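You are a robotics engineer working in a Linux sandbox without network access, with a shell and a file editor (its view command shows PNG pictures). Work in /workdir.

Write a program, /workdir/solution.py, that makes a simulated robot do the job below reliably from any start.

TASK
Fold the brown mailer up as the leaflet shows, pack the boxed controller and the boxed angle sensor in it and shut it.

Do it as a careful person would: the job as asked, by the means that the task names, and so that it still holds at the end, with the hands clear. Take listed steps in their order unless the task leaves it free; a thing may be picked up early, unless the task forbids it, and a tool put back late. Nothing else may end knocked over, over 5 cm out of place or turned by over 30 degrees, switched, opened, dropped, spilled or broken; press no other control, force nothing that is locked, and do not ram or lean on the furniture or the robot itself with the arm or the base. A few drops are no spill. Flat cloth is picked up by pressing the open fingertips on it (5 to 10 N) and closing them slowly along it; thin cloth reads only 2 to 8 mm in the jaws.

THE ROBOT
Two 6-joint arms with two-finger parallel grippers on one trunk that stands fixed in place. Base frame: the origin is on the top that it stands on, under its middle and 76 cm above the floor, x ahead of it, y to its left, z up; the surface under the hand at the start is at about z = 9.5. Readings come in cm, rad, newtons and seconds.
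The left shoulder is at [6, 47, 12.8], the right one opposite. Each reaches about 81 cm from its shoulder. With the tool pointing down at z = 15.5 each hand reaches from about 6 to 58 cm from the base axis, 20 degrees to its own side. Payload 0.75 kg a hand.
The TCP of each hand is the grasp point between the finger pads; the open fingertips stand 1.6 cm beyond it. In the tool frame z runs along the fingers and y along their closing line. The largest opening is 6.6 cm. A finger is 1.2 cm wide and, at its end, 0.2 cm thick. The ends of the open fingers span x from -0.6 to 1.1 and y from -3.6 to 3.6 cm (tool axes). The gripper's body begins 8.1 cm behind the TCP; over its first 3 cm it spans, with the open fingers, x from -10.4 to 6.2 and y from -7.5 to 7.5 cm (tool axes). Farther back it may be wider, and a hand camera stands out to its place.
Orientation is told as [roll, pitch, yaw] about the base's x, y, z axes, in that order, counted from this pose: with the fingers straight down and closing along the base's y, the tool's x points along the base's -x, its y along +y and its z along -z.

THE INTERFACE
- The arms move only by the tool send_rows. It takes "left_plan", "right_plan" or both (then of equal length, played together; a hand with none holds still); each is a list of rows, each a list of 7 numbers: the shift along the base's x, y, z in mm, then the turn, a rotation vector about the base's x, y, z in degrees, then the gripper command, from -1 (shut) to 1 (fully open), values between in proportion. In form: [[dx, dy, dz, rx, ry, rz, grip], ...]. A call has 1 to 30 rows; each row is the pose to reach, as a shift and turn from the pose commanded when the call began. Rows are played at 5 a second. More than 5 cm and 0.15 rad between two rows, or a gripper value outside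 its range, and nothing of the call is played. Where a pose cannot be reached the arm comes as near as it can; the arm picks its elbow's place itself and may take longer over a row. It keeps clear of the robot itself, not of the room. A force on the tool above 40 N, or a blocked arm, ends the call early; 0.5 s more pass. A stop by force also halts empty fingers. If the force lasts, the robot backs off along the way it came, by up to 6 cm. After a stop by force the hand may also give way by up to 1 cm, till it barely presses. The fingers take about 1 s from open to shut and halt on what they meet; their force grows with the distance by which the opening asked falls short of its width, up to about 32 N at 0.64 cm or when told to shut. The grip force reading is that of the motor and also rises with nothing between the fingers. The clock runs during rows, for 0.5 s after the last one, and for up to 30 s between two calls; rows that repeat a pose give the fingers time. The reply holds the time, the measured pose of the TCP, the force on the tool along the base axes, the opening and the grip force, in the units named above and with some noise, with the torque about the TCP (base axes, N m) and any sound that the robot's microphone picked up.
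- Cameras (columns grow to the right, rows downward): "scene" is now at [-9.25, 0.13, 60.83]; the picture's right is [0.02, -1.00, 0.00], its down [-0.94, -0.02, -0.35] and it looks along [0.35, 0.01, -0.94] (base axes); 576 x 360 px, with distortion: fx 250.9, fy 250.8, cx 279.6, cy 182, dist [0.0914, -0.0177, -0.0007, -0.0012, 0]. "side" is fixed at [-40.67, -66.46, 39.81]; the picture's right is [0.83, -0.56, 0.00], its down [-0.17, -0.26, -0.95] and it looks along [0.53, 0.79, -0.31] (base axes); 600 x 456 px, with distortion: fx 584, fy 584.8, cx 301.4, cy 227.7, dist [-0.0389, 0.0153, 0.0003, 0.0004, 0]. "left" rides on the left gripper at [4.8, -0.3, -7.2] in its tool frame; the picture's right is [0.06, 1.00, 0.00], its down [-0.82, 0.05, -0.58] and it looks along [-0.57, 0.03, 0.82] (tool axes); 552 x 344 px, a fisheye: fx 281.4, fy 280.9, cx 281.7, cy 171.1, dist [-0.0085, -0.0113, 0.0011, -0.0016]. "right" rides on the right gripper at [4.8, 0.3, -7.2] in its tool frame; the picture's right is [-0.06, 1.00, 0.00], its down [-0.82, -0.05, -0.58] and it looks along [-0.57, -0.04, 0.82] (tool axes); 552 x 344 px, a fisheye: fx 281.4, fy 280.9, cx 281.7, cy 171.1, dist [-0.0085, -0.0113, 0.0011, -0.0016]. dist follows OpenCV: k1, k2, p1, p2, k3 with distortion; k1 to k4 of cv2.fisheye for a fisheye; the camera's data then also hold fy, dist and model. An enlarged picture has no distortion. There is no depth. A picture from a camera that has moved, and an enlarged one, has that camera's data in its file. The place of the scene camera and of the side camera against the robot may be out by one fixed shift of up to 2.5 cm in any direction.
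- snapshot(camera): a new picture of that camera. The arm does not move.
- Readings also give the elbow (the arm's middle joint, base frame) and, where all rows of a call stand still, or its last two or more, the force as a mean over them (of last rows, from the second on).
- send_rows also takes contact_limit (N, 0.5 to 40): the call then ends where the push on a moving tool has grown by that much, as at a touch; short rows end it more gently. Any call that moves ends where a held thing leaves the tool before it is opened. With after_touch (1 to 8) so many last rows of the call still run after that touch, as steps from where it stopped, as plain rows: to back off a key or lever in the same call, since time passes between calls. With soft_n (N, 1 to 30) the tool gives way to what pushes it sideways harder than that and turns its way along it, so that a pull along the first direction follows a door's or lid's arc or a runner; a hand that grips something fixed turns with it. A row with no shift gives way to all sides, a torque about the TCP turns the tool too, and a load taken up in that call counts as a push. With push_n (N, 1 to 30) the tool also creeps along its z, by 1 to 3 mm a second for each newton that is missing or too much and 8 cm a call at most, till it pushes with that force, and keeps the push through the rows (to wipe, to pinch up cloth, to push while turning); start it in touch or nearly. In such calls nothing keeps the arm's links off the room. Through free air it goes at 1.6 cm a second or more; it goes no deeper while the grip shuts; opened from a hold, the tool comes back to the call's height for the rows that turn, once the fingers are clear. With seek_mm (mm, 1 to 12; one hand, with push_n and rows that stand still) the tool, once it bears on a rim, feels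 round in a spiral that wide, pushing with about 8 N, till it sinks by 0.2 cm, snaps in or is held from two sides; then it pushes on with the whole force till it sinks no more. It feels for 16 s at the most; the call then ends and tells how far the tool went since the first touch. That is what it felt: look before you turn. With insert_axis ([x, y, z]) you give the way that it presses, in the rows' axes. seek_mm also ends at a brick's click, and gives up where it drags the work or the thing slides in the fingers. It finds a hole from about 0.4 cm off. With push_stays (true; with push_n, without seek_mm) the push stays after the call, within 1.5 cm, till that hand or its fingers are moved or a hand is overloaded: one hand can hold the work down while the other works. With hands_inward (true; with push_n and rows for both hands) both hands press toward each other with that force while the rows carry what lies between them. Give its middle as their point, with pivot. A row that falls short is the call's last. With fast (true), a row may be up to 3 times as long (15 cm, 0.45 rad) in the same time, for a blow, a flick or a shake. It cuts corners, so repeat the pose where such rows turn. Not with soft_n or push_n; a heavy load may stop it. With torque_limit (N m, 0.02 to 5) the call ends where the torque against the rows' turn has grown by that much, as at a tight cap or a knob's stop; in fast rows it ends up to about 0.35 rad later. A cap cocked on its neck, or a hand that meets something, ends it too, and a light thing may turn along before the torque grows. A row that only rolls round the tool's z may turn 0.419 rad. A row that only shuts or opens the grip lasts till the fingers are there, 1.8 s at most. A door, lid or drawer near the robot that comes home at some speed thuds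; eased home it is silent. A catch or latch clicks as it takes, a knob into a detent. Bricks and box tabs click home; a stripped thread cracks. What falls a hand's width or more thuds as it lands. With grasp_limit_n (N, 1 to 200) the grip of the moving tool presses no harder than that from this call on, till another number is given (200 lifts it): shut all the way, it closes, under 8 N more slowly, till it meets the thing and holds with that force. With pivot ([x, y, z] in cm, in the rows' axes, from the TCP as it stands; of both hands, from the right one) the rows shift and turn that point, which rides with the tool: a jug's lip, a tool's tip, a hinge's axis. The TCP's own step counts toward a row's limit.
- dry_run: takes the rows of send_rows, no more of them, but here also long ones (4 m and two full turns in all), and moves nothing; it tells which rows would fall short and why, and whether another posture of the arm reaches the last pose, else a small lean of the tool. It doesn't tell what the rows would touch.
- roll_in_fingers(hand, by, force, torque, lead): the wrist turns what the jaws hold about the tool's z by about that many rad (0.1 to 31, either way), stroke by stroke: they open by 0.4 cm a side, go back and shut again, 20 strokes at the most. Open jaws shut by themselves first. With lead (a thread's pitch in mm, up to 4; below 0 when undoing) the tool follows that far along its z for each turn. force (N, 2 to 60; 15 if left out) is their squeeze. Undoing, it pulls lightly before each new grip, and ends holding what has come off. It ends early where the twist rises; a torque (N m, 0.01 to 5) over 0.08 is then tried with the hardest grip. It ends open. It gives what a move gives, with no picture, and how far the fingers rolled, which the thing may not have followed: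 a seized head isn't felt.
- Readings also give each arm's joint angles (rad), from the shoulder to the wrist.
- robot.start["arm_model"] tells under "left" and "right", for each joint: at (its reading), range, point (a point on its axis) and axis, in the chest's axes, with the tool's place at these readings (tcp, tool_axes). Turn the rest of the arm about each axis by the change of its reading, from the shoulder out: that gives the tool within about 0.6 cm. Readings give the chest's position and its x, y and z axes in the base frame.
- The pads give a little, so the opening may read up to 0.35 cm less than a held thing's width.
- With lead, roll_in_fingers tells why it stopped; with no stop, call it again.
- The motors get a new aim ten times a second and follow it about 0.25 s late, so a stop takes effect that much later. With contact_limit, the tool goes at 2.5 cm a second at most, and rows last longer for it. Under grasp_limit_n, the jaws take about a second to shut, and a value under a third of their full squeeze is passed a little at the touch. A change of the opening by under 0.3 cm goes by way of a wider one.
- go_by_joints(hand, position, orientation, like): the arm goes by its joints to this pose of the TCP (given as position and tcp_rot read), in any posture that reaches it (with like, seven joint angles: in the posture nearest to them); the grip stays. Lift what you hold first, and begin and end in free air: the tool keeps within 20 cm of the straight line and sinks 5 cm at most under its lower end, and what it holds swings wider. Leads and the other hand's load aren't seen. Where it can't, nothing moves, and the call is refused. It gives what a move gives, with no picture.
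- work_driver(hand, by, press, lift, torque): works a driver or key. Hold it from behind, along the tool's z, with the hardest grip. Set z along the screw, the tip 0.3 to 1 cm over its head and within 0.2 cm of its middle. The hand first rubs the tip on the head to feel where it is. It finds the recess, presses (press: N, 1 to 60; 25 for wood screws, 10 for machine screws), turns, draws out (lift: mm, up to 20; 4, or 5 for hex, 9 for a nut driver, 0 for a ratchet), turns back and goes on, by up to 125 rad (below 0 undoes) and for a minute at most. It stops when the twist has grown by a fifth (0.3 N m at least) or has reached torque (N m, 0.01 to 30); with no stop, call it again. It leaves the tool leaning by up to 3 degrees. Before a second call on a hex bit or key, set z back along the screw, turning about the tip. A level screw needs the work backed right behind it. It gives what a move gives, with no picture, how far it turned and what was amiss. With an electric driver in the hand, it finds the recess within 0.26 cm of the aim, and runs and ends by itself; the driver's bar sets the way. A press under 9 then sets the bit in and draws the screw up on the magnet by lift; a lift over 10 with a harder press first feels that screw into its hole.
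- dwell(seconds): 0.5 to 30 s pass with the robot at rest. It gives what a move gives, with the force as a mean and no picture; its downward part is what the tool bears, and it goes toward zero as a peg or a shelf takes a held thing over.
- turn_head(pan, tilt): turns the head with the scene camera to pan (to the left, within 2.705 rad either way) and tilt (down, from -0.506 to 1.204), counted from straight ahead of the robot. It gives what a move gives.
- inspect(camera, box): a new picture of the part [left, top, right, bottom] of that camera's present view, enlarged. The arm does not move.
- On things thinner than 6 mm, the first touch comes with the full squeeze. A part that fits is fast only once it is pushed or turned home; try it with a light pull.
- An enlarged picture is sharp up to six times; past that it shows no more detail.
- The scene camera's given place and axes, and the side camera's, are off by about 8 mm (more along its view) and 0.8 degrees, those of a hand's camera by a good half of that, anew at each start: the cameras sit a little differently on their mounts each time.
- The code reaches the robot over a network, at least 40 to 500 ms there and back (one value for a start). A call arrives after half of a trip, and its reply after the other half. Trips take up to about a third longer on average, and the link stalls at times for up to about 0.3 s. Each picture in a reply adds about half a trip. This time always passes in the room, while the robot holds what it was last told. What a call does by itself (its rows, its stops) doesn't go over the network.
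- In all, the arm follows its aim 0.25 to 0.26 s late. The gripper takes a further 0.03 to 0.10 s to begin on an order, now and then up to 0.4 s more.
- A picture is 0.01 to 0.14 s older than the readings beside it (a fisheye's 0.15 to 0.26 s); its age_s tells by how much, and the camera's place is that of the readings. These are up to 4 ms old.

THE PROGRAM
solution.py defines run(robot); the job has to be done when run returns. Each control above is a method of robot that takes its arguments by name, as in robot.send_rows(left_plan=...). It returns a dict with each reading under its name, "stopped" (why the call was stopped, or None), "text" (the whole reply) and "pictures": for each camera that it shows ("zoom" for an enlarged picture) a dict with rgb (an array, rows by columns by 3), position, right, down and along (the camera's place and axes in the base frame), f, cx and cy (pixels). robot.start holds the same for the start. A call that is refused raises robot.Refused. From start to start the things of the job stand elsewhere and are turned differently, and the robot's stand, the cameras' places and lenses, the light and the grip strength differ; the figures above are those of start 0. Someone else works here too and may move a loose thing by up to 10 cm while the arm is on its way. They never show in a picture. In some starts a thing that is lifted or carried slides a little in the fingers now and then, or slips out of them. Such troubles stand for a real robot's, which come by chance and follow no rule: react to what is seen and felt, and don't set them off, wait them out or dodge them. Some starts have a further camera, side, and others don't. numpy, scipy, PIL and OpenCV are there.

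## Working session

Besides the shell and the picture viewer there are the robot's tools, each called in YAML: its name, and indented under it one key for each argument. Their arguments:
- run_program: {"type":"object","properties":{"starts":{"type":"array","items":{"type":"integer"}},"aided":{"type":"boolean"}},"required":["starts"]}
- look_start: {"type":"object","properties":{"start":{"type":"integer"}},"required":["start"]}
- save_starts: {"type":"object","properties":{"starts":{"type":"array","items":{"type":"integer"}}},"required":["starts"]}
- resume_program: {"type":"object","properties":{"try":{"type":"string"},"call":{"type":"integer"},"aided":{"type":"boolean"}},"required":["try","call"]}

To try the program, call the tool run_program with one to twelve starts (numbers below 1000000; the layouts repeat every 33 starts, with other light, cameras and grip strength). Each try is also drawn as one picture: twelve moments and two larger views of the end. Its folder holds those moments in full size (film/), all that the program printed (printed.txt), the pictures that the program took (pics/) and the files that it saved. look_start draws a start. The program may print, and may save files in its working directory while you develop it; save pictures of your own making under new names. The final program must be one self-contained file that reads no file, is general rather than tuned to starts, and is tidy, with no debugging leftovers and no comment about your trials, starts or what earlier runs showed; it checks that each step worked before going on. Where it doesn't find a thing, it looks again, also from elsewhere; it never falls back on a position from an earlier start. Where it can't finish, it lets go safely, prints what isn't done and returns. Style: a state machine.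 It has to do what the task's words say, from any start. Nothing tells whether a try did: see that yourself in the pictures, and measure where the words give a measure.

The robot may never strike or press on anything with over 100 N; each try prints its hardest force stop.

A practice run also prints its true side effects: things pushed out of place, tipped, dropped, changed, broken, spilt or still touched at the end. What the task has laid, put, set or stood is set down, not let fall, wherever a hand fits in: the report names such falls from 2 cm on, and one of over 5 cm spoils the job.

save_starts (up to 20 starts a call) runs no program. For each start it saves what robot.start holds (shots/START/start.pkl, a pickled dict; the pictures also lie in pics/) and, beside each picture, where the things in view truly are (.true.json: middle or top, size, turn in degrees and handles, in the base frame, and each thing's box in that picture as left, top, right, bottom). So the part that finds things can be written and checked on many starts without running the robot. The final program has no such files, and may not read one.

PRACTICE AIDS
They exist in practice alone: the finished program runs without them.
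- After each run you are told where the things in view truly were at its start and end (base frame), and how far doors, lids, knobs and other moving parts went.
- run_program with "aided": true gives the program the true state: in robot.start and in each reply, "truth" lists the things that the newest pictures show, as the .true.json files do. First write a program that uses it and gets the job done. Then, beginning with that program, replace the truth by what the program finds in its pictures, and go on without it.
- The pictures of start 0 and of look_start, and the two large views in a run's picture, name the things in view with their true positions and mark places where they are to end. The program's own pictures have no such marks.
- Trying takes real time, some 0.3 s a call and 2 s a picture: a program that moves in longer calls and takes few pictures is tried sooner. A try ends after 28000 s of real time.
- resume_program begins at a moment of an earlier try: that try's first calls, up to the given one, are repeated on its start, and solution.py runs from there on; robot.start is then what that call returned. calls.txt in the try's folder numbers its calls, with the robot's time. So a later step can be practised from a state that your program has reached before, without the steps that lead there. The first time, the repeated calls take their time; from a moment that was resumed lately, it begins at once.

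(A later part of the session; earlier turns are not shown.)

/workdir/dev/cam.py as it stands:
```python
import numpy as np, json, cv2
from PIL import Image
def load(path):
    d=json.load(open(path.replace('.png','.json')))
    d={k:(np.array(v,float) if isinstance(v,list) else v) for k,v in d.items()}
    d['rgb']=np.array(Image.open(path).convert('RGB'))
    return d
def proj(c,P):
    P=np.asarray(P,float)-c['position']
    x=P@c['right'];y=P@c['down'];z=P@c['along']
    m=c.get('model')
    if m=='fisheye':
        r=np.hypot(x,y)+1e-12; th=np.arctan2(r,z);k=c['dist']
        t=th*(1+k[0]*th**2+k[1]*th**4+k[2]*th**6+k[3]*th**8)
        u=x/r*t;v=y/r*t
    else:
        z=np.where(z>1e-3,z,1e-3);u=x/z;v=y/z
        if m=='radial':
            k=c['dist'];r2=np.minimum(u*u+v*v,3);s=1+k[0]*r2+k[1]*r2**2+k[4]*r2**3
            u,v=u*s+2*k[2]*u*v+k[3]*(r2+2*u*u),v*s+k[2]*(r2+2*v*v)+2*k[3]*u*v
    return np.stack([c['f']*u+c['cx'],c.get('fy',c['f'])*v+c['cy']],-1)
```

View /tmp/m.png

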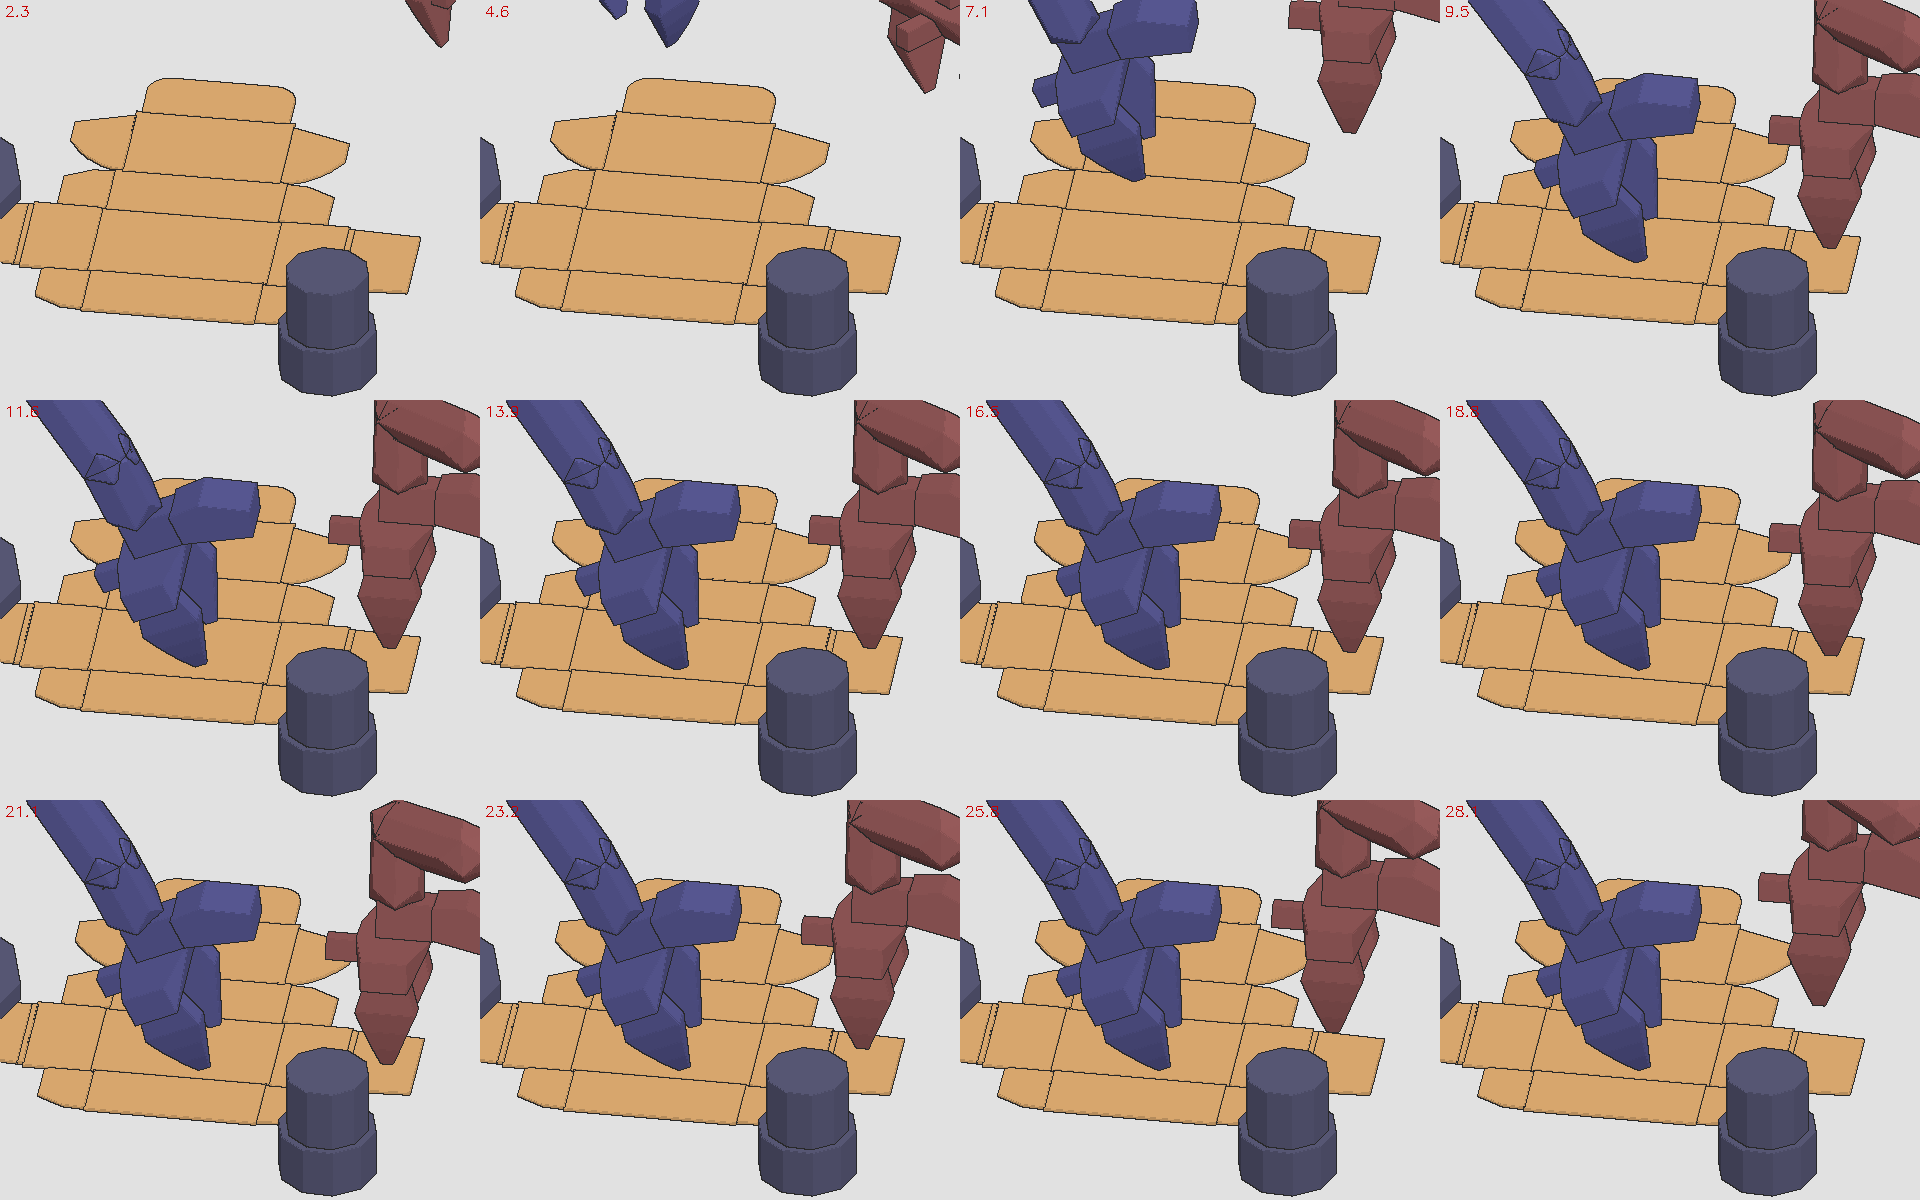

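```bash
cd /workdir; cat dev/lib0.py; cat dev/kin.py; cat dev/lib2.py; cat dev/e.py
```

```text
import numpy as np, os, pickle, time
from scipy.spatial.transform import Rotation as Rot
np.set_printoptions(precision=2,suppress=True,linewidth=160)
R0=np.diag([-1.,1,-1])
def rv(v): return Rot.from_rotvec(v).as_matrix()
def logR(R): return Rot.from_matrix(R).as_rotvec()
def Rx(d): return rv([np.radians(d),0,0])
def Ry(d): return rv([0,np.radians(d),0])
def Rz(d): return rv([0,0,np.radians(d)])
def A(*a): return np.array(a,float)
class Bot:
    def __init__(s,robot):
        s.r=robot; s.last=robot.start
        s.cmd={h:s.pose(h) for h in('left','right')}
        s.g={h:1. for h in s.cmd}
    def pose(s,h):
        return np.array(s.last[h+'_position']),Rot.from_euler('xyz',s.last[h+'_tcp_rot']).as_matrix()@R0
    def tip(s,h):
        p,R=s.pose(h); return p+1.6*R[:,2]
    def show(s,tag='',hs=('left','right')):
        for h in hs:
            p,R=s.pose(h);c,C=s.cmd[h]
            print(tag,h[0],'t%.1f'%s.last['time_s'],'tip',s.tip(h),'err',s.tip(h)-c-1.6*C[:,2],'rot',np.degrees(logR(R@C.T)),'F',s.last[h+'_ft_force'],'w',s.last[h+'_grip_width'])
    def go(s,left=None,right=None,v=2.5,w=0.13,hold=0,**kw):
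        """waypoints: list of (tip, R, grip)"""
        W={h:x for h,x in (('left',left),('right',right)) if x is not None}
        W={h:(x if isinstance(x,list) else [x]) for h,x in W.items()}
        n=max(len(x) for x in W.values())
        cur={h:(s.cmd[h][0]+1.6*s.cmd[h][1][:,2],s.cmd[h][1],s.g[h]) for h in W}
        path={h:[] for h in W}
        for i in range(n):
            nx={h:W[h][min(i,len(W[h])-1)] for h in W}
            nx={h:tuple(cur[h][k] if nx[h][k] is None else nx[h][k] for k in range(3)) for h in W}
            m=max(max(np.linalg.norm(nx[h][0]-cur[h][0])/v,np.linalg.norm(logR(nx[h][1]@cur[h][1].T))/w) for h in W)
            m=max(1,int(np.ceil(m-1e-6)))
            for h in W:
                a,b=cur[h],nx[h];d=logR(b[1]@a[1].T)
                for k in range(1,m+1):
                    t=k/m;path[h].append((a[0]+t*(b[0]-a[0]),rv(d*t)@a[1],a[2]+t*(b[2]-a[2])))
            cur=nx
        for h in W: path[h]+=[path[h][-1]]*hold
        N=len(next(iter(path.values())))
        for i in range(0,N,30):
            plans={}
            for h in W:
                c,C=s.cmd[h]
                plans[h+'_plan']=[[*map(float,(p-1.6*R[:,2]-c)*10),*map(float,np.degrees(logR(R@C.T))),float(np.clip(g,-1,1))] for p,R,g in path[h][i:i+30]]
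            s.last=s.r.send_rows(**plans,**kw)
            for h in W:
                p,R,g=path[h][i:i+30][-1]; s.cmd[h]=(p-1.6*R[:,2],R); s.g[h]=g
            ex=[l for l in s.last['text'].split('\n') if not l.startswith(('left_','right_','time_s','chest','head','left joints','right joints','stopped','stops so'))]
            if ex: print('TEXT',ex)
            if s.last['stopped']:
                print('STOP',s.last['stopped'][:90])
                for h in W: s.cmd[h]=s.pose(h)
                break
        return s.last
    def look(s,P,cam='scene',half=10,c=None):
        c=c or s.cams[cam]
        d=np.asarray(P,float)-c['position'];z=d@c['along']
        x,y=d@c['right']/z,d@c['down']/z;k=1+c['dist'][0]*(x*x+y*y)
        u=c['f']*x*k+c['cx'];v=c['f']*y*k+c['cy'];r=half/z*c['f']
        H,Wd=c['rgb'].shape[:2]
        b=[max(0,int(u-r)),max(0,int(v-r*H/Wd)),min(Wd,int(u+r)),min(H,int(v+r*H/Wd))]
        return s.r.inspect(camera=cam,box=b)['pictures']['zoom']
    def head(s,pan,tilt):
        s.last=s.r.turn_head(pan=pan,tilt=tilt)
        s.cams=dict(s.r.start['pictures'])
        s.cams['scene']=s.r.snapshot(camera='scene')['pictures']['scene']
    def truth(s,P=None,cam='scene',half=16):
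        c=s.cams[cam]
        d=np.asarray(P,float)-c['position'];z=d@c['along']
        x,y=d@c['right']/z,d@c['down']/z;k=1+c['dist'][0]*(x*x+y*y)
        u=c['f']*x*k+c['cx'];v=c['f']*y*k+c['cy'];r=half/z*c['f']
        H,Wd=c['rgb'].shape[:2]
        b=[max(0,int(u-r)),max(0,int(v-r*H/Wd)),min(Wd,int(u+r)),min(H,int(v+r*H/Wd))]
        r=s.r.inspect(camera=cam,box=b)
        o={}
        for t in r['truth']:
            if t['name']=='brown mailer': o['M']=(t['centre'],t['yaw'],t['tilt'])
            elif t['name'].startswith('brown mailer') and 'now' in t: o[t['name'][13:]]=t['now']
        print('  TRUTH',{k:v for k,v in o.items() if k=='M' or abs(v)>0.6}); return o
def tool(d,tilt,roll=0):
    """fingers point down, leaning by tilt toward horizontal direction d; roll 0: closing line in that plane"""
    d=np.array([d[0],d[1],0.]);d/=np.linalg.norm(d);t=np.radians(tilt)
    z=d*np.sin(t)-A(0,0,np.cos(t)); y=d*np.cos(t)+A(0,0,np.sin(t))
    return np.stack([np.cross(y,z),y,z],1)@Rz(roll)
def settle(b,h,p,R,g=None,n=2):
    c=np.array(p,float)
    for i in range(n):
        b.go(**{h:(c,R,g)})
        c=c+(p-b.tip(h))*0.9
    b.go(**{h:(c,R,g)}); return c-p
SH={'left':A(6,47,12.8),'right':A(6,-47,12.8)}
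SG={'left':-1.,'right':1.}
def rz(a): c,s=np.cos(a),np.sin(a); return np.array([[c,-s,0],[s,c,0],[0,0,1]])
def ry(a): c,s=np.cos(a),np.sin(a); return np.array([[c,0,s],[0,1,0],[-s,0,c]])
def rx(a): c,s=np.cos(a),np.sin(a); return np.array([[1,0,0],[0,c,-s],[0,s,c]])
TW=np.array([[0,0,1.],[0,1,0],[-1,0,0]])
def fk(h,q,full=False):
    s=SG[h];R=rz(s*q[0])@ry(q[1]);e=SH[h]+R@A(6,0,30)
    R=R@ry(q[2]-np.pi/2);w=e+R@A(30,0,0)
    R=R@rx(s*q[3])@ry(q[4])@rx(s*q[5]);p=w+R@A(20,0,0)
    return (p,R@TW,e,w) if full else (p,R@TW)
def ik(h,p,R,ref=None):
    s=SG[h];d=p-20*R[:,2]-SH[h];az=np.arctan2(d[1],d[0]);r=np.hypot(d[0],d[1]);D=np.hypot(r,d[2]);L=np.hypot(6,30)
    c=(L*L+900-D*D)/(60*L)
    if abs(c)>1: return None
    el=np.arctan2(d[2],r)+np.arccos((L*L+D*D-900)/(2*L*D))
    q1=np.arctan2(30,6)-el;q2=np.pi-np.arccos(c)+np.arctan2(6,30)
    W=(rz(az)@ry(q1+q2-np.pi/2)).T@R@TW.T
    b=np.arccos(np.clip(W[0,0],-1,1));a=np.arctan2(W[1,0],-W[2,0]);g=np.arctan2(W[0,1],W[0,2])
    wr=lambda x:(x+np.pi)%(2*np.pi)-np.pi
    S=[A(s*az,q1,q2,s*a,b,s*g),A(s*az,q1,q2,wr(s*a+np.pi),-b,wr(s*g+np.pi))]
    if ref is None: return S[0]
    return min(S,key=lambda q:np.abs(q-ref).sum())
def jq(r,h): return np.delete(np.array(r[h+'_joint angles']),2)
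import glob,copy
LO=A(-3.0,-1.78,0.07,-3.0,-1.78,-3.0); HI=A(3.0,1.19,3.05,3.0,2.15,3.0)
def eul(R): return [float(x) for x in Rot.from_matrix(R@R0).as_euler('xyz')]
class Arm:
    def __init__(s,h,r):
        s.h=h; s.q=jq(r,h); s.g=1.; s.anchor(*fk(h,s.q),s.q)
        s.c=np.zeros(6)
    def anchor(s,p,R,q):
        s.cmd=(p,R); s.qc=ik(s.h,p,R,q); s.qd=q.copy(); s.q=q.copy()
        c,w=s.model(q); s.s=np.clip((c-(q-s.qc))/w,-1,1)
        p,R=fk(s.h,q); s.des=(p+1.6*R[:,2],R)
    def model(s,q):
        p,R,e,w=fk(s.h,q,True); r=np.hypot(*(0.5*(p+w)-SH[s.h])[:2])
        return A(0,0.5*r,4.5,-1.5,3,0)*1e-3,A(3,5+0.27*r,8.5,2.5,4,3)*1e-3
    def command(s,tip,R):
        q=ik(s.h,tip-1.6*R[:,2],R,s.qd)
        if q is None or (q<LO).any() or (q>HI).any(): raise ValueError('out of reach %s %s %s'%(s.h,tip,q))
        s.s=np.clip(s.s+(q-s.qd)/0.002,-1,1); s.qd=q; s.des=(tip,R)
        c,w=s.model(q); s.qc=q-c-s.c+w*s.s
        return fk(s.h,s.qc)
    def learn(s,q,free):
        dq=q-s.q; s.q=q
        if free: s.c+=0.35*(q-s.qd)*(np.abs(dq)>0.004)
class Bot4(Bot):
    def __init__(s,robot,src=None):
        s.r=robot; s.last=robot.start; s.a={h:Arm(h,s.last) for h in SH}; s.log=[]; s.states={}; s.cams={}; s.mem={}
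        s.f=open('log.txt','w')
        t=robot.start['time_s']
        if t>0 and src:
            S=pickle.load(open(glob.glob('/workdir/runs/%s/state.pkl'%src)[0],'rb'))
            k=max(k for k in S if k<=t+0.01); s.states={a:b for a,b in S.items() if a<=k}
            for h in SH: s.a[h].__dict__.update(copy.deepcopy(S[k][h]))
            s.mem=S[k]['mem']
    def say(s,*a): print('%.0f'%s.last['time_s'],*a,file=s.f,flush=True)
    def keep(s): s.states[s.last['time_s']]=dict({h:copy.deepcopy(s.a[h].__dict__) for h in SH},mem=copy.deepcopy(s.mem))
    def show(s,tag='',hs=('left','right')):
        for h in hs:
            p,R=s.pose(h);c,C=s.a[h].des
            s.say(tag,h[0],'tip',s.tip(h),'err',s.tip(h)-c,'F',s.last[h+'_ft_force'],'w',s.last[h+'_grip_width'])
    def jump(s,h,tip,R):
        p=tip-1.6*R[:,2]; q=ik(h,p,R)
        s.last=s.r.go_by_joints(hand=h,position=p.tolist(),orientation=eul(R),like=np.insert(q,2,0).tolist())
        s.a[h].anchor(p,R,jq(s.last,h)); s.keep()
    def go(s,left=None,right=None,v=2.5,w=0.09,hold=0,free=True,**kw):
        W={h:x for h,x in (('left',left),('right',right)) if x is not None}
        W={h:(x if isinstance(x,list) else [x]) for h,x in W.items()}
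        n=max(len(x) for x in W.values())
        cur={h:(*s.a[h].des,s.a[h].g) for h in W}
        path={h:[] for h in W}
        for i in range(n):
            nx={h:W[h][min(i,len(W[h])-1)] for h in W}
            nx={h:tuple(cur[h][k] if nx[h][k] is None else nx[h][k] for k in range(3)) for h in W}
            m=max(max(np.linalg.norm(nx[h][0]-cur[h][0])/v,np.linalg.norm(logR(nx[h][1]@cur[h][1].T))/w) for h in W)
            m=max(1,int(np.ceil(m-1e-6)))
            for h in W:
                a,b=cur[h],nx[h];d=logR(b[1]@a[1].T)
                for k in range(1,m+1):
                    t=k/m;path[h].append((a[0]+t*(b[0]-a[0]),rv(d*t)@a[1],a[2]+t*(b[2]-a[2])))
            cur=nx
        for h in W: path[h]+=[path[h][-1]]*hold
        N=len(next(iter(path.values())))
        for i in range(0,N,30):
            plans={}
            for h in W:
                a=s.a[h];c,C=a.cmd;rows=[]
                for p,R,g in path[h][i:i+30]:
                    a.cmd=a.command(p,R);a.g=g
                    rows.append([*map(float,(a.cmd[0]-c)*10),*map(float,np.degrees(logR(a.cmd[1]@C.T))),float(np.clip(g,-1,1))])
                plans[h+'_plan']=rows
            s.last=s.r.send_rows(**plans,**kw)
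            ex=[l for l in s.last['text'].split('\n') if l and not l.startswith(('left_','right_','time_s','chest','head','left joints','right joints','stopped','stops so'))]
            if ex: s.say('TEXT',ex)
            for h in W:
                a=s.a[h];q=jq(s.last,h)
                s.log.append((h,s.last['time_s'],a.qc.copy(),q,a.qd.copy(),a.s.copy(),free,s.last[h+'_ft_force']))
                a.learn(q,free and not s.last['stopped'])
            if s.last['stopped'] or any('out of reach' in l for l in ex):
                s.say('STOP',s.last['stopped'])
                for h in W: s.a[h].anchor(*s.pose(h),jq(s.last,h))
                s.keep(); break
            s.keep()
        return s.last
    def F(s,h): return np.array(s.last[h+'_ft_force'])
    def touch(s,h,F=4,step=0.15,n=25,d=A(0,0,-1)):
        for i in range(n):
            s.go(**{h:(s.a[h].des[0]+step*d,None,None)},free=False)
            if -s.F(h)@d>F and i>0: break
        s.show('touch',[h]); return s.tip(h)
    def eyes(s):
        s.cams['scene']=s.r.snapshot(camera='scene')['pictures']['scene']
    def truth(s,P,cam='scene',half=12,tag=''):
        c=s.cams[cam]
        d=np.asarray(P,float)-c['position'];z=d@c['along']
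        x,y=d@c['right']/z,d@c['down']/z;k=1+c['dist'][0]*(x*x+y*y)
        u=c['f']*x*k+c['cx'];v=c['f']*y*k+c['cy'];r=half/z*c['f']
        H,Wd=c['rgb'].shape[:2]
        b=[max(0,int(u-r)),max(0,int(v-r*H/Wd)),min(Wd,int(u+r)),min(H,int(v+r*H/Wd))]
        r=s.r.inspect(camera=cam,box=b); o={}
        for t in r['truth']:
            if t['name']=='brown mailer': o['M']=(t['centre'],t['yaw'],t['tilt'])
            elif t['name'].startswith('brown mailer') and 'now' in t: o[t['name'][13:]]=t['now']
        s.say(tag,'TRUTH',{k:v for k,v in o.items() if k=='M' or abs(v)>0.4}); return o
    def done(s):
        pickle.dump(s.states,open('state.pkl','wb')); pickle.dump(s.log,open('log.pkl','wb')); s.f.close()
    def begin(s):
        for h in SH:
            p,R=s.pose(h); s.jump(h,p+1.6*R[:,2],R)
        s.go(left=(A(18,28,22),R0,1),right=(A(18,-8,22),R0,1),v=3)
def mailer(robot):
    t=[t for t in robot.start['truth'] if t['name']=='brown mailer'][0]
    return A(*t['centre'][:2],0),Rz(t['yaw'])
def run(robot):
    b=Bot4(robot)
    try: exp(b,robot)
    finally: b.done()
def exp(b,robot):
    o,F=mailer(robot)
    rate,hold={10.4:(0.3,12),10.2:(0.6,12),12.3:(0.45,18)}[o[0]]
    M=lambda u,v,z:o+F@A(u,v,z)
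    L=lambda p:F.T@(p-o)
    b.last=robot.turn_head(pan=0.3,tilt=1.204); b.eyes(); b.begin()
    RR=tool(-F[:,1],12,180); f=-3.3*RR[:,1]
    RL=tool(F[:,0],25,-90)
    b.go(left=(M(0,0,10),RL,1),right=(M(19,5.6,14)+f,RR,1))
    b.go(left=(M(2,0,3),RL,1),right=(M(19,5.6,3)+f,RR,1))
    b.go(left=(M(2,0,1.2),None,1),right=(M(19,5.6,1.2)+f,RR,1),v=1)
    b.touch('left',hold)
    z=(b.touch('right',3,0.15)-f)[2]
    def look(tag):
        b.say(tag,L(b.tip('right')-f*(b.a['right'].g>0)),F.T@b.F('right')); return b.truth(M(12,0,2),tag=tag)
    b.go(right=(M(19,3.7,z)+f,RR,1),v=0.25,free=False)
    look('pushed'); robot.snapshot(camera='right')
    def P(r,a,v): a=np.radians(a); return M(8.2+r*np.cos(a),v,z+r*np.sin(a))
    for a in (5,14,26):
        b.go(right=(P(10.8,a,3.7-rate*10.8*np.radians(a))+f,RR,1),v=0.3,free=False); look('up%d'%a)
        robot.snapshot(camera='right')
    b.go(right=(P(10.8,26,6.5)+f,RR,1),v=0.5); look('rel')
```

```bash
cd /workdir; cat dev/geo.py; cat dev/sim.py; ls; ls runs
```

```text
import numpy as np
def _side(s,n):
    m=lambda P:[(s*u,v) for u,v in P]
    ear=[(7.92,5.15),(12.0,5.15),(12.35,5.5),(12.35,9.45),(9.9,10.75),(7.92,10.9)]
    return [(n+' front ear','front wall',(s*7.92,0),(0,-s),m([(u,-v) for u,v in ear])),
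            (n+' back ear','back wall',(s*7.92,0),(0,-s),m(ear)),
            (n+' outer wall',None,(s*8.2,0),(0,-s),m([(8.2,-4.85),(8.8,-5),(14.45,-5),(14.45,5),(8.8,5),(8.2,4.85)])),
            (n+' wall top',n+' outer wall',(s*14.45,0),(0,-s),m([(14.45,-4.63),(15.02,-4.63),(15.02,4.63),(14.45,4.63)])),
            (n+' inner wall',n+' wall top',(s*15.02,0),(0,-s),m([(15.02,-4.63),(21.05,-4.33),(21.05,4.33),(15.02,4.63)])),
            (n+' lid wing','lid',(s*7.24,0),(0,-s),m([(7.24,11.3),(8.3,11.45),(9.4,11.9),(10.6,12.8),(11.6,13.9),(12.55,15.3),(12.55,18.1),(7.24,19.9)]))]
PANELS=[('front wall',None,(0,-4.85),(-1,0),[(-7.92,-4.85),(-7.92,-11.1),(7.92,-11.1),(7.92,-4.85)]),
        ('back wall',None,(0,4.85),(1,0),[(-7.92,4.85),(7.92,4.85),(7.92,11.1),(-7.92,11.1)]),
        ('lid','back wall',(0,11.1),(1,0),[(-7.24,11.1),(7.24,11.1),(7.24,20.55),(-7.24,20.55)]),
        ('tuck flap','lid',(0,20.55),(1,0),[(-6.75,20.55),(6.75,20.55),(6.75,24.3),(6.4,25.3),(5.6,25.95),(4.7,26.15),(-4.7,26.15),(-5.6,25.95),(-6.4,25.3),(-6.75,24.3)])]+_side(1,'right')+_side(-1,'left')
FLOOR=[(-8.2,-4.85),(8.2,-4.85),(8.2,4.85),(-8.2,4.85)]
"""local replica: python3 dev/sim.py START [START...] runs solution.py, writes /tmp/sim/*.png"""
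import sys,pickle,os,json,glob,time,itertools
import numpy as np,mujoco,cv2
from scipy.spatial import ConvexHull
from scipy.spatial.transform import Rotation as Rot
sys.path.insert(0,'/workdir/dev')
from geo import *
exec(open('/workdir/dev/lib0.py').read().split('class Bot')[0]); exec(open('/workdir/dev/kin.py').read())
from cam import proj
KC=3.0; YIELD=11; HARD=0.0
def S(a): return ' '.join('%.6g'%x for x in np.ravel(a))
def box(x,y,z): return np.array(list(itertools.product(x,y,z)),float)
def finger(s):
    return np.array([(x*w,s*y,z) for z,w,ys in ((0,.55,(0,.2)),(-1.7,1.2,(.14,1.1)),(-3.7,1.95,(.3,1.9)),(-5.8,2.75,(.48,2.5)),(-8.7,2.0,(.7,2.65))) for y in ys for x in(-1,1)])
HAND={'rail':np.r_[box((-2.1,2.1),(-7.5,7.5),(-8.7,-11.5)),box((-3.3,3.3),(-2,2),(-11,-11.5))],'eye':box((2,6.2),(-.8,.8),(-8.7,-10.7)),
      'motor':box((-3.6,1.6),(-1.5,1.5),(-11.5,-15)),'d405':np.array([(x,y,z) for x,z in((-3.6,-12),(-3.6,-15),(-6.7,-15.3),(-10.9,-13.2),(-10,-10.6)) for y in(-2.3,2.3)])}
class Sim:
    class Refused(Exception): pass
    def __init__(s,n,pose=None,angles=None,seed=0):
        st=s.start=pickle.load(open('/workdir/shots/%d/start.pkl'%n,'rb')); T={}
        for f in glob.glob('/workdir/shots/%d/pics/*.true.json'%n):
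            t=json.load(open(f)); T.update({x['name']:x for x in (t if isinstance(t,list) else t['things'])})
        s.meshes={}; s.n=n; s.frames=[]; s.hits={}
        def mesh(name,P,attr):
            s.meshes[name]=np.asarray(P,float)/100; return '<geom name="%s" type="mesh" mesh="%s" %s/>'%(name,name,attr)
        card='contype="1" conaffinity="3" density="225" friction="0.45" rgba=".75 .58 .38 1"'
        def slab(name,poly,o):
            return mesh(name,[(u-o[0],v-o[1],z) for u,v in poly for z in(-.1,.1)],card)
        def kids(par,o):
            x=''
            for nm,p,piv,ax,poly in PANELS:
                if p!=par: continue
                P=np.array(poly); L=np.ptp(P[np.abs((P-piv)@[ax[1],ax[0]])<1e-6]@ax)/100
                x+='<body name="%s" pos="%s"><joint name="%s" axis="%s" stiffness="%g" damping="%g" frictionloss="%g" armature="2e-5" range="-0.6 %g"/>%s%s</body>'%(nm,S(np.r_[np.subtract(piv,o),0]/100),nm,S([*ax,0]),KC*L,0.03*L,KC*L*0.017,1.7 if 'top' in nm else 3.0,slab(nm,poly,piv),kids(nm,piv))
            return x
        m=T['brown mailer']; c,yaw=(m['centre'],m['yaw']) if pose is None else (pose[:2],pose[2])
        w='<body name="floor" pos="%s" euler="0 0 %g"><freejoint/>%s%s</body>'%(S([c[0]/100,c[1]/100,.001]),np.radians(yaw),slab('floor',FLOOR,(0,0)),kids(None,(0,0)))
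        for nm,col in (('boxed controller','.1 .1 .6'),('boxed angle sensor','.9 .8 .1')):
            t=T[nm]; h=np.array(t['size'])/2
            w+='<body name="%s" pos="%s" euler="0 0 %g"><freejoint/>%s</body>'%(nm,S(np.array([*t['centre'][:2],h[2]])/100),np.radians(t['yaw']),mesh(nm,box(*[(-a,a) for a in h]),'contype="1" conaffinity="3" density="600" friction="0.5" rgba="%s 1"'%col))
        cyl=lambda a,b,r:np.array([np.array(p)+r*A(np.cos(t),np.sin(t),0) for p in(a,b) for t in np.arange(10)*np.pi/5])
        fx='contype="4" conaffinity="0" rgba=".3 .3 .4 1" margin="0.01" gap="0.01"'
        w+=mesh('postfoot',cyl((0,0,.4),(0,0,5),4.5),fx)+mesh('postclamp',cyl((0,0,5),(0,0,11),3.8),fx)+mesh('post',cyl((0,0,10),(-11,0,58),2.2),fx)
        w+=mesh('lbase',cyl((6,47,.4),(6,47,2),10),fx)+mesh('lbase2',cyl((6,47,2),(6,47,15),6.5),fx)+mesh('shelf',box((25,55),(-45,-3),(8,9.5)),fx)
        w+=mesh('leaflet',[(x,y,z) for x,z in((36,0),(48,26.5),(55,0)) for y in(12,52)],fx)
        act=''
        for h in SH:
            sg=SG[h]; ar='contype="2" conaffinity="7" rgba=".25 .25 .25 1" mass="0.05"'
            rod=lambda a,b,r:np.array([np.array(p)+r*np.array(d) for p in(a,b) for d in np.r_[np.eye(3),-np.eye(3),box((-1,1),(-1,1),(-1,1))*.577]])
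            J=lambda i,ax:'<joint name="%s%d" axis="%s" armature="%g" damping="%g"/>'%(h,i,S(ax),[.3,.5,.4,.05,.05,.02][i],[14,70,60,3,10,3][i])
            hand=''.join(mesh(h+' '+k,P,ar+' margin="0.006" gap="0.006"') for k,P in HAND.items())
            for f in(1,-1): hand+='<body gravcomp="1"><joint name="%sf%d" type="slide" axis="0 %d 0" range="0 0.033" armature="0.3" damping="40"/>%s</body>'%(h,f,f,mesh(h+' finger%d'%f,finger(f),ar+' friction="1.0" priority="1" condim="4"'))
            w+=('<body gravcomp="1" pos="%s">%s<inertial pos="0 0 0" mass=".1" diaginertia="1e-3 1e-3 1e-3"/><body gravcomp="1">%s%s<body gravcomp="1" pos=".06 0 .3" euler="0 -1.570796 0">%s%s<body gravcomp="1" pos=".3 0 0">%s%s<body gravcomp="1">%s%s<body gravcomp="1" name="%s" pos=".216 0 0" euler="0 1.570796 0">%s%s</body></body></body></body></body></body>'
               %(S(SH[h]/100),J(0,[0,0,sg]),J(1,[0,1,0]),mesh(h+' upper',rod((0,0,12),(3,0,30),2.5),ar),J(2,[0,1,0]),mesh(h+' fore',rod((0,0,0),(20,0,0),2.5),ar),J(3,[sg,0,0]),mesh(h+' roll',rod((-9,0,0),(0,0,0),3),ar),J(4,[0,1,0]),mesh(h+' wrist',rod((0,0,0),(5,0,0),3.0),ar),h,J(5,[0,0,sg]),hand))
            act+=''.join('<position joint="%s%d" kp="%g"/>'%(h,i,k) for i,k in enumerate((140,700,600,30,100,30)))+''.join('<position joint="%sf%d" kp="5000" forcerange="-32 32"/>'%(h,f) for f in(1,-1))
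        xml='<mujoco><compiler angle="radian" autolimits="true"/><option timestep="0.002" integrator="implicitfast" cone="elliptic" impratio="10" noslip_iterations="2"><flag multiccd="enable"/></option><default><geom solref="0.005 1" solimp="0.98 0.995 0.001"/></default><asset>%s</asset><worldbody><geom name="table" type="plane" size="1 1 1" contype="3" conaffinity="3" friction="0.45"/>%s</worldbody><actuator>%s</actuator><equality>%s</equality></mujoco>'%(''.join('<mesh name="%s" vertex="%s"/>'%(k,S(v)) for k,v in s.meshes.items()),w,act,''.join('<joint joint1="%sf1" joint2="%sf-1"/>'%(h,h) for h in SH))
        m=s.m=mujoco.MjModel.from_xml_string(xml); d=s.d=mujoco.MjData(m)
        s.names=[p[0] for p in PANELS]; s.hq=np.array([m.joint(k).qposadr[0] for k in s.names])
        s.aq={h:np.array([m.joint('%s%d'%(h,i)).qposadr[0] for i in range(6)]) for h in SH}; s.ac={'left':0,'right':8}
        s.cmd={}; s.g={h:1. for h in SH}; s.qc={}; s.qp={}; s.lim={h:32 for h in SH}; s.r=dict(st); s.r['text']=''; s.rng=np.random.default_rng(seed)
        for h in SH:
            q=jq(st,h); d.qpos[s.aq[h]]=q; s.qc[h]=q.copy(); s.qp[h]=q.copy(); s.cmd[h]=fk(h,q)
            for f in(1,-1): d.qpos[m.joint('%sf%d'%(h,f)).qposadr[0]]=.033
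        for k,a in (angles or {}).items(): i=m.joint(k).qposadr[0]; d.qpos[i]=m.qpos_spring[i]=np.radians(a)
        s.hull={}
        for g in range(1,m.ngeom):
            k=m.geom_dataid[g]; V=m.mesh_vert[m.mesh_vertadr[k]:][:m.mesh_vertnum[k]].astype(float); H=ConvexHull(V); s.hull[g]=(V,H.simplices,H.equations)
        s.locked=set(); s.peak=0; s.step(0.05); st['truth']=s.truth()
    def play(s,h,qc):
        p,R,e,w=fk(h,s.qp[h],True); r=np.hypot(*(0.5*(p+w)-SH[h])[:2])
        c,w=A(0,0.5*r,4.5,-1.5,3,0)*1e-3,A(3,5+0.27*r,8.5,2.5,4,3)*1e-3
        s.qp[h]=np.clip(s.qp[h],qc+c-w,qc+c+w); return s.qp[h]
    def step(s,T,to=None):
        m,d=s.m,s.d; n=max(1,int(round(T/0.02))); fr={h:s.qc[h].copy() for h in SH}
        for i in range(n):
            for h in SH:
                if to and h in to: s.qc[h]=fr[h]+(to[h]-fr[h])*(i+1)/n
                k=s.ac[h]; d.ctrl[k:k+6]=s.play(h,s.qc[h]); now=d.qpos[m.joint(h+'f1').qposadr[0]]
                want=0.0165*(s.g[h]+1)-(0.007 if s.g[h]<-0.99 else 0); cur=d.ctrl[k+6] if d.time>0 else want
                d.ctrl[k+6:k+8]=max(cur+np.clip(want-cur,-.0007,.0007),now-s.lim[h]/5000)
            for j in range(2):
                mujoco.mj_step(m,d,5); q=d.qpos[s.hq]; y=np.radians(YIELD)
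                m.qpos_spring[s.hq]=np.clip(m.qpos_spring[s.hq],q-y-HARD*np.abs(q),q+y+HARD*np.abs(q))
            for sd in('left','right'):
                a=s.angles(); t=a[sd+' outer wall']+a[sd+' wall top']+a[sd+' inner wall']
                if t>250:
                    b=d.body(sd+' inner wall'); tip=b.xpos+b.xmat.reshape(3,3)@A(.0603*SG[sd],0,0); f=d.body('floor'); l=f.xmat.reshape(3,3).T@(tip-f.xpos); e=SG[sd]*.0763-l[0]
                    if abs(e)<.0015 and sd not in s.locked: s.locked.add(sd); s.sound='a click'
                    if sd in s.locked:
                        d.qfrc_applied[:]=d.qfrc_applied
                        for k,v in((' outer wall',90),(' wall top',90),(' inner wall',90)): jt=m.joint(sd+k); jt.range[:]=np.radians([v-2,v+2])
            for c in d.contact:
                a,b=m.geom(c.geom1).name,m.geom(c.geom2).name
                isr=lambda x:x.split()[0] in SH and x not in s.names
                if not(isr(a) or isr(b)) or (isr(a) and isr(b) and a.split()[0]==b.split()[0]): continue
                if ('finger' in a or 'finger' in b) and not(isr(a) and isr(b)) and not any(x.startswith(('post','lbase','shelf','leaf')) for x in(a,b)): continue
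                if 'left upper' in(a,b) and 'lbase2' in(a,b): continue
                k=(a,b); o=s.hits.get(k,(9,d.time,0)); s.hits[k]=(min(o[0],c.dist*100),o[1],d.time)
    def angles(s): return dict(zip(s.names,np.degrees(s.d.qpos[s.hq]).round(1)))
    def truth(s):
        o=[]
        for nm,b in(('brown mailer','floor'),('boxed controller',)*2,('boxed angle sensor',)*2):
            B=s.d.body(b); R=B.xmat.reshape(3,3)
            o.append(dict(name=nm,centre=(B.xpos*100).round(1).tolist(),yaw=round(float(np.degrees(np.arctan2(R[1,0],R[0,0]))),1),tilt=round(float(np.degrees(np.arccos(min(1,R[2,2])))))))
        return o+[dict(name='brown mailer '+k,now=float(v)) for k,v in s.angles().items()]
    def force(s,h):
        m,d=s.m,s.d; F=np.zeros(3); f=np.zeros(6)
        for i,c in enumerate(d.contact):
            for g,sg in((c.geom1,-1),(c.geom2,1)):
                nm=m.geom(g).name
                if nm.startswith(h) and nm not in s.names: mujoco.mj_contactForce(m,d,i,f); F+=sg*c.frame.reshape(3,3).T@f[:3]
        return F
    def out(s,stop=None,text=''):
        r=s.r; r['time_s']=round(s.d.time,2); r['stopped']=stop; r['text']=text; r['truth']=s.truth()
        for h in SH:
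            q=s.d.qpos[s.aq[h]].copy(); p,R=fk(h,q); F=s.force(h); s.peak=max(s.peak,np.linalg.norm(F))
            r[h+'_position']=p.round(2).tolist(); r[h+'_tcp_rot']=Rot.from_matrix(R@R0).as_euler('xyz').tolist(); r[h+'_joint angles']=np.insert(q,2,0).tolist()
            r[h+'_ft_force']=F.round(1).tolist(); r[h+'_torque']=[0,0,0]; r[h+'_grip_width']=round(200*s.d.qpos[s.m.joint(h+'f1').qposadr[0]],2); r[h+'_finger_force']=round(abs(s.d.actuator_force[s.ac[h]+6]),1)
        return dict(r)
    def go_by_joints(s,hand,position,orientation,like=None):
        p,R=np.array(position),Rot.from_euler('xyz',orientation).as_matrix()@R0; s.cmd[hand]=(p,R)
        q=ik(hand,p,R,s.qc[hand] if like is None else np.delete(like,2)); s.step(0.3+np.abs(q-s.qc[hand]).max()/1.5,{hand:q}); s.step(0.5); return s.out()
    def send_rows(s,left_plan=None,right_plan=None,grasp_limit_n=None,**k):
        P={h:np.array(pl,float) for h,pl in(('left',left_plan),('right',right_plan)) if pl is not None}; c0=dict(s.cmd)
        for h,a in P.items():
            if grasp_limit_n: s.lim[h]=min(32,grasp_limit_n)
            a=np.r_[np.zeros((1,7)),a]; Rs=[rv(np.radians(x[3:6])) for x in a]
            if len(a)>31 or np.linalg.norm(np.diff(a[:,:3],axis=0),axis=1).max()>50 or max(np.linalg.norm(logR(x@y.T)) for x,y in zip(Rs,Rs[1:]))>0.15: raise s.Refused('row too long')
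        stop=None
        for i in range(len(next(iter(P.values())))):
            to={}
            for h,a in P.items():
                s.cmd[h]=(c0[h][0]+a[i,:3]/10,rv(np.radians(a[i,3:6]))@c0[h][1]); to[h]=ik(h,*s.cmd[h],s.qc[h]); s.g[h]=a[i,6]
            s.step(max(0.2,max(np.abs(to[h]-s.qc[h]).max() for h in to)/2),to); s.snap()
            if max(np.linalg.norm(s.force(h)) for h in SH)>45:
                stop='force'
                for h in P: s.qc[h]=s.d.qpos[s.aq[h]].copy(); s.cmd[h]=fk(h,s.qc[h])
                break
        s.step(0.5); s.snap(); return s.out(stop)
    def snap(s): s.frames.append((s.d.time,s.d.geom_xpos.copy(),s.d.geom_xmat.copy()))
    def turn_head(s,**k): s.step(0.5); return s.out()
    def dwell(s,seconds): s.step(min(seconds,1)); return s.out()
    def snapshot(s,camera): return s.out()
    def inspect(s,camera,box): r=s.out(); r['pictures']=dict(zoom=r['pictures'][camera]); return r
    def draw(s,fr,az=-150,el=35,at=(12,16,6),scale=11,size=(480,400)):
        t,X,M=fr; a,e=np.radians([az,el]); al=-A(np.cos(e)*np.cos(a),np.cos(e)*np.sin(a),np.sin(e)); ri=np.cross(al,[0,0,1]); ri/=np.linalg.norm(ri); dn=np.cross(al,ri); B=np.stack([ri,dn,al],1)
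        W,H=size; im=np.full((H,W,3),225,np.uint8); Z=np.full((H,W),1e9); ID=np.zeros((H,W),int); yy,xx=np.mgrid[:H,:W]
        for g,(V,F,E) in s.hull.items():
            nm=s.m.geom(g).name
            if nm in('post','shelf','leaflet','lbase2') or nm.split()[-1] in('upper','fore'): continue
            R=M[g].reshape(3,3); P=((V@R.T+X[g])*100-at)@B*scale+[W/2,H/2,0]; N=E[:,:3]@R.T
            for f,n in zip(F,N):
                nb=n@B
                if nb[2]>-0.02: continue
                p=P[f]; x0,y0=np.maximum(p[:,:2].min(0).astype(int),0); x1,y1=np.minimum(p[:,:2].max(0).astype(int)+2,[W,H])
                if x1<=x0 or y1<=y0: continue
                mk=np.zeros((y1-y0,x1-x0),np.uint8); cv2.fillConvexPoly(mk,((p[:,:2]-[x0,y0])*16).astype(np.int32),1,8,4)
                z=np.clip(p[0,2]-(nb[0]*(xx[y0:y1,x0:x1]-p[0,0])+nb[1]*(yy[y0:y1,x0:x1]-p[0,1]))/nb[2],p[:,2].min(),p[:,2].max()); k=(mk>0)&(z<Z[y0:y1,x0:x1])
                col=s.m.geom_rgba[g,:3]*(A(1.2,1.2,2) if nm.startswith('left') and nm not in s.names else A(2,1.2,1.2) if nm.startswith('right') and nm not in s.names else 1)
                Z[y0:y1,x0:x1][k]=z[k]; ID[y0:y1,x0:x1][k]=g; im[y0:y1,x0:x1][k]=np.clip(255*col*(0.75+0.45*n@A(-.3,-.45,.84)),0,255)
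        im[1:,1:][(ID[1:,1:]!=ID[:-1,1:])|(ID[1:,1:]!=ID[1:,:-1])]=40
        cv2.putText(im,'%.1f'%t,(4,16),0,0.5,(200,0,0)); return im
    def film(s,times,name='/tmp/m.png',cols=4,views=(dict(),)):
        T=np.array([f[0] for f in s.frames]); ims=[s.draw(s.frames[np.abs(T-t).argmin()],**v) for t in times for v in views]
        while len(ims)%cols: ims.append(ims[0]*0)
        cv2.imwrite(name,np.vstack([np.hstack(ims[i:i+cols]) for i in range(0,len(ims),cols)])[...,::-1])
    def report(s):
        print('start',s.n,'t %.0f'%s.d.time,'peak %.0f'%s.peak,s.truth()[0],{k:float(v) for k,v in s.angles().items() if abs(v)>1},s.locked)
        for k,v in s.hits.items(): print('  near',k,'gap %.2f  t %.1f-%.1f'%v)
def play(n,src='/workdir/solution.py',**k):
    os.makedirs('/tmp/sim',exist_ok=True); os.chdir('/tmp/sim'); G={}; exec(compile(open(src).read(),src,'exec'),G); s=Sim(n,**k)
    try: G['run'](s)
    except Exception:
        import traceback; traceback.print_exc(limit=-3)
    s.report(); return s
if __name__=='__main__':
    for n in sys.argv[1:]:
        t=time.time(); s=play(int(n)); s.film(np.linspace(0,s.d.time,13)[1:]); print('%.0f s'%(time.time()-t))
dev
pics
runs
shots
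solution.py
start0
003_start6
004_start1
005_start21
006_start21
007_start6
008_start18
009_start18
010_start18
011_start18
012_start18
013_start18
014_start18
015_start18
016_start18
017_start18
018_start18
019_start18
020_start1
020_start18
020_start21
020_start6
021_start18
021_start6
022_start18
022_start21
022_start6
023_start0
```

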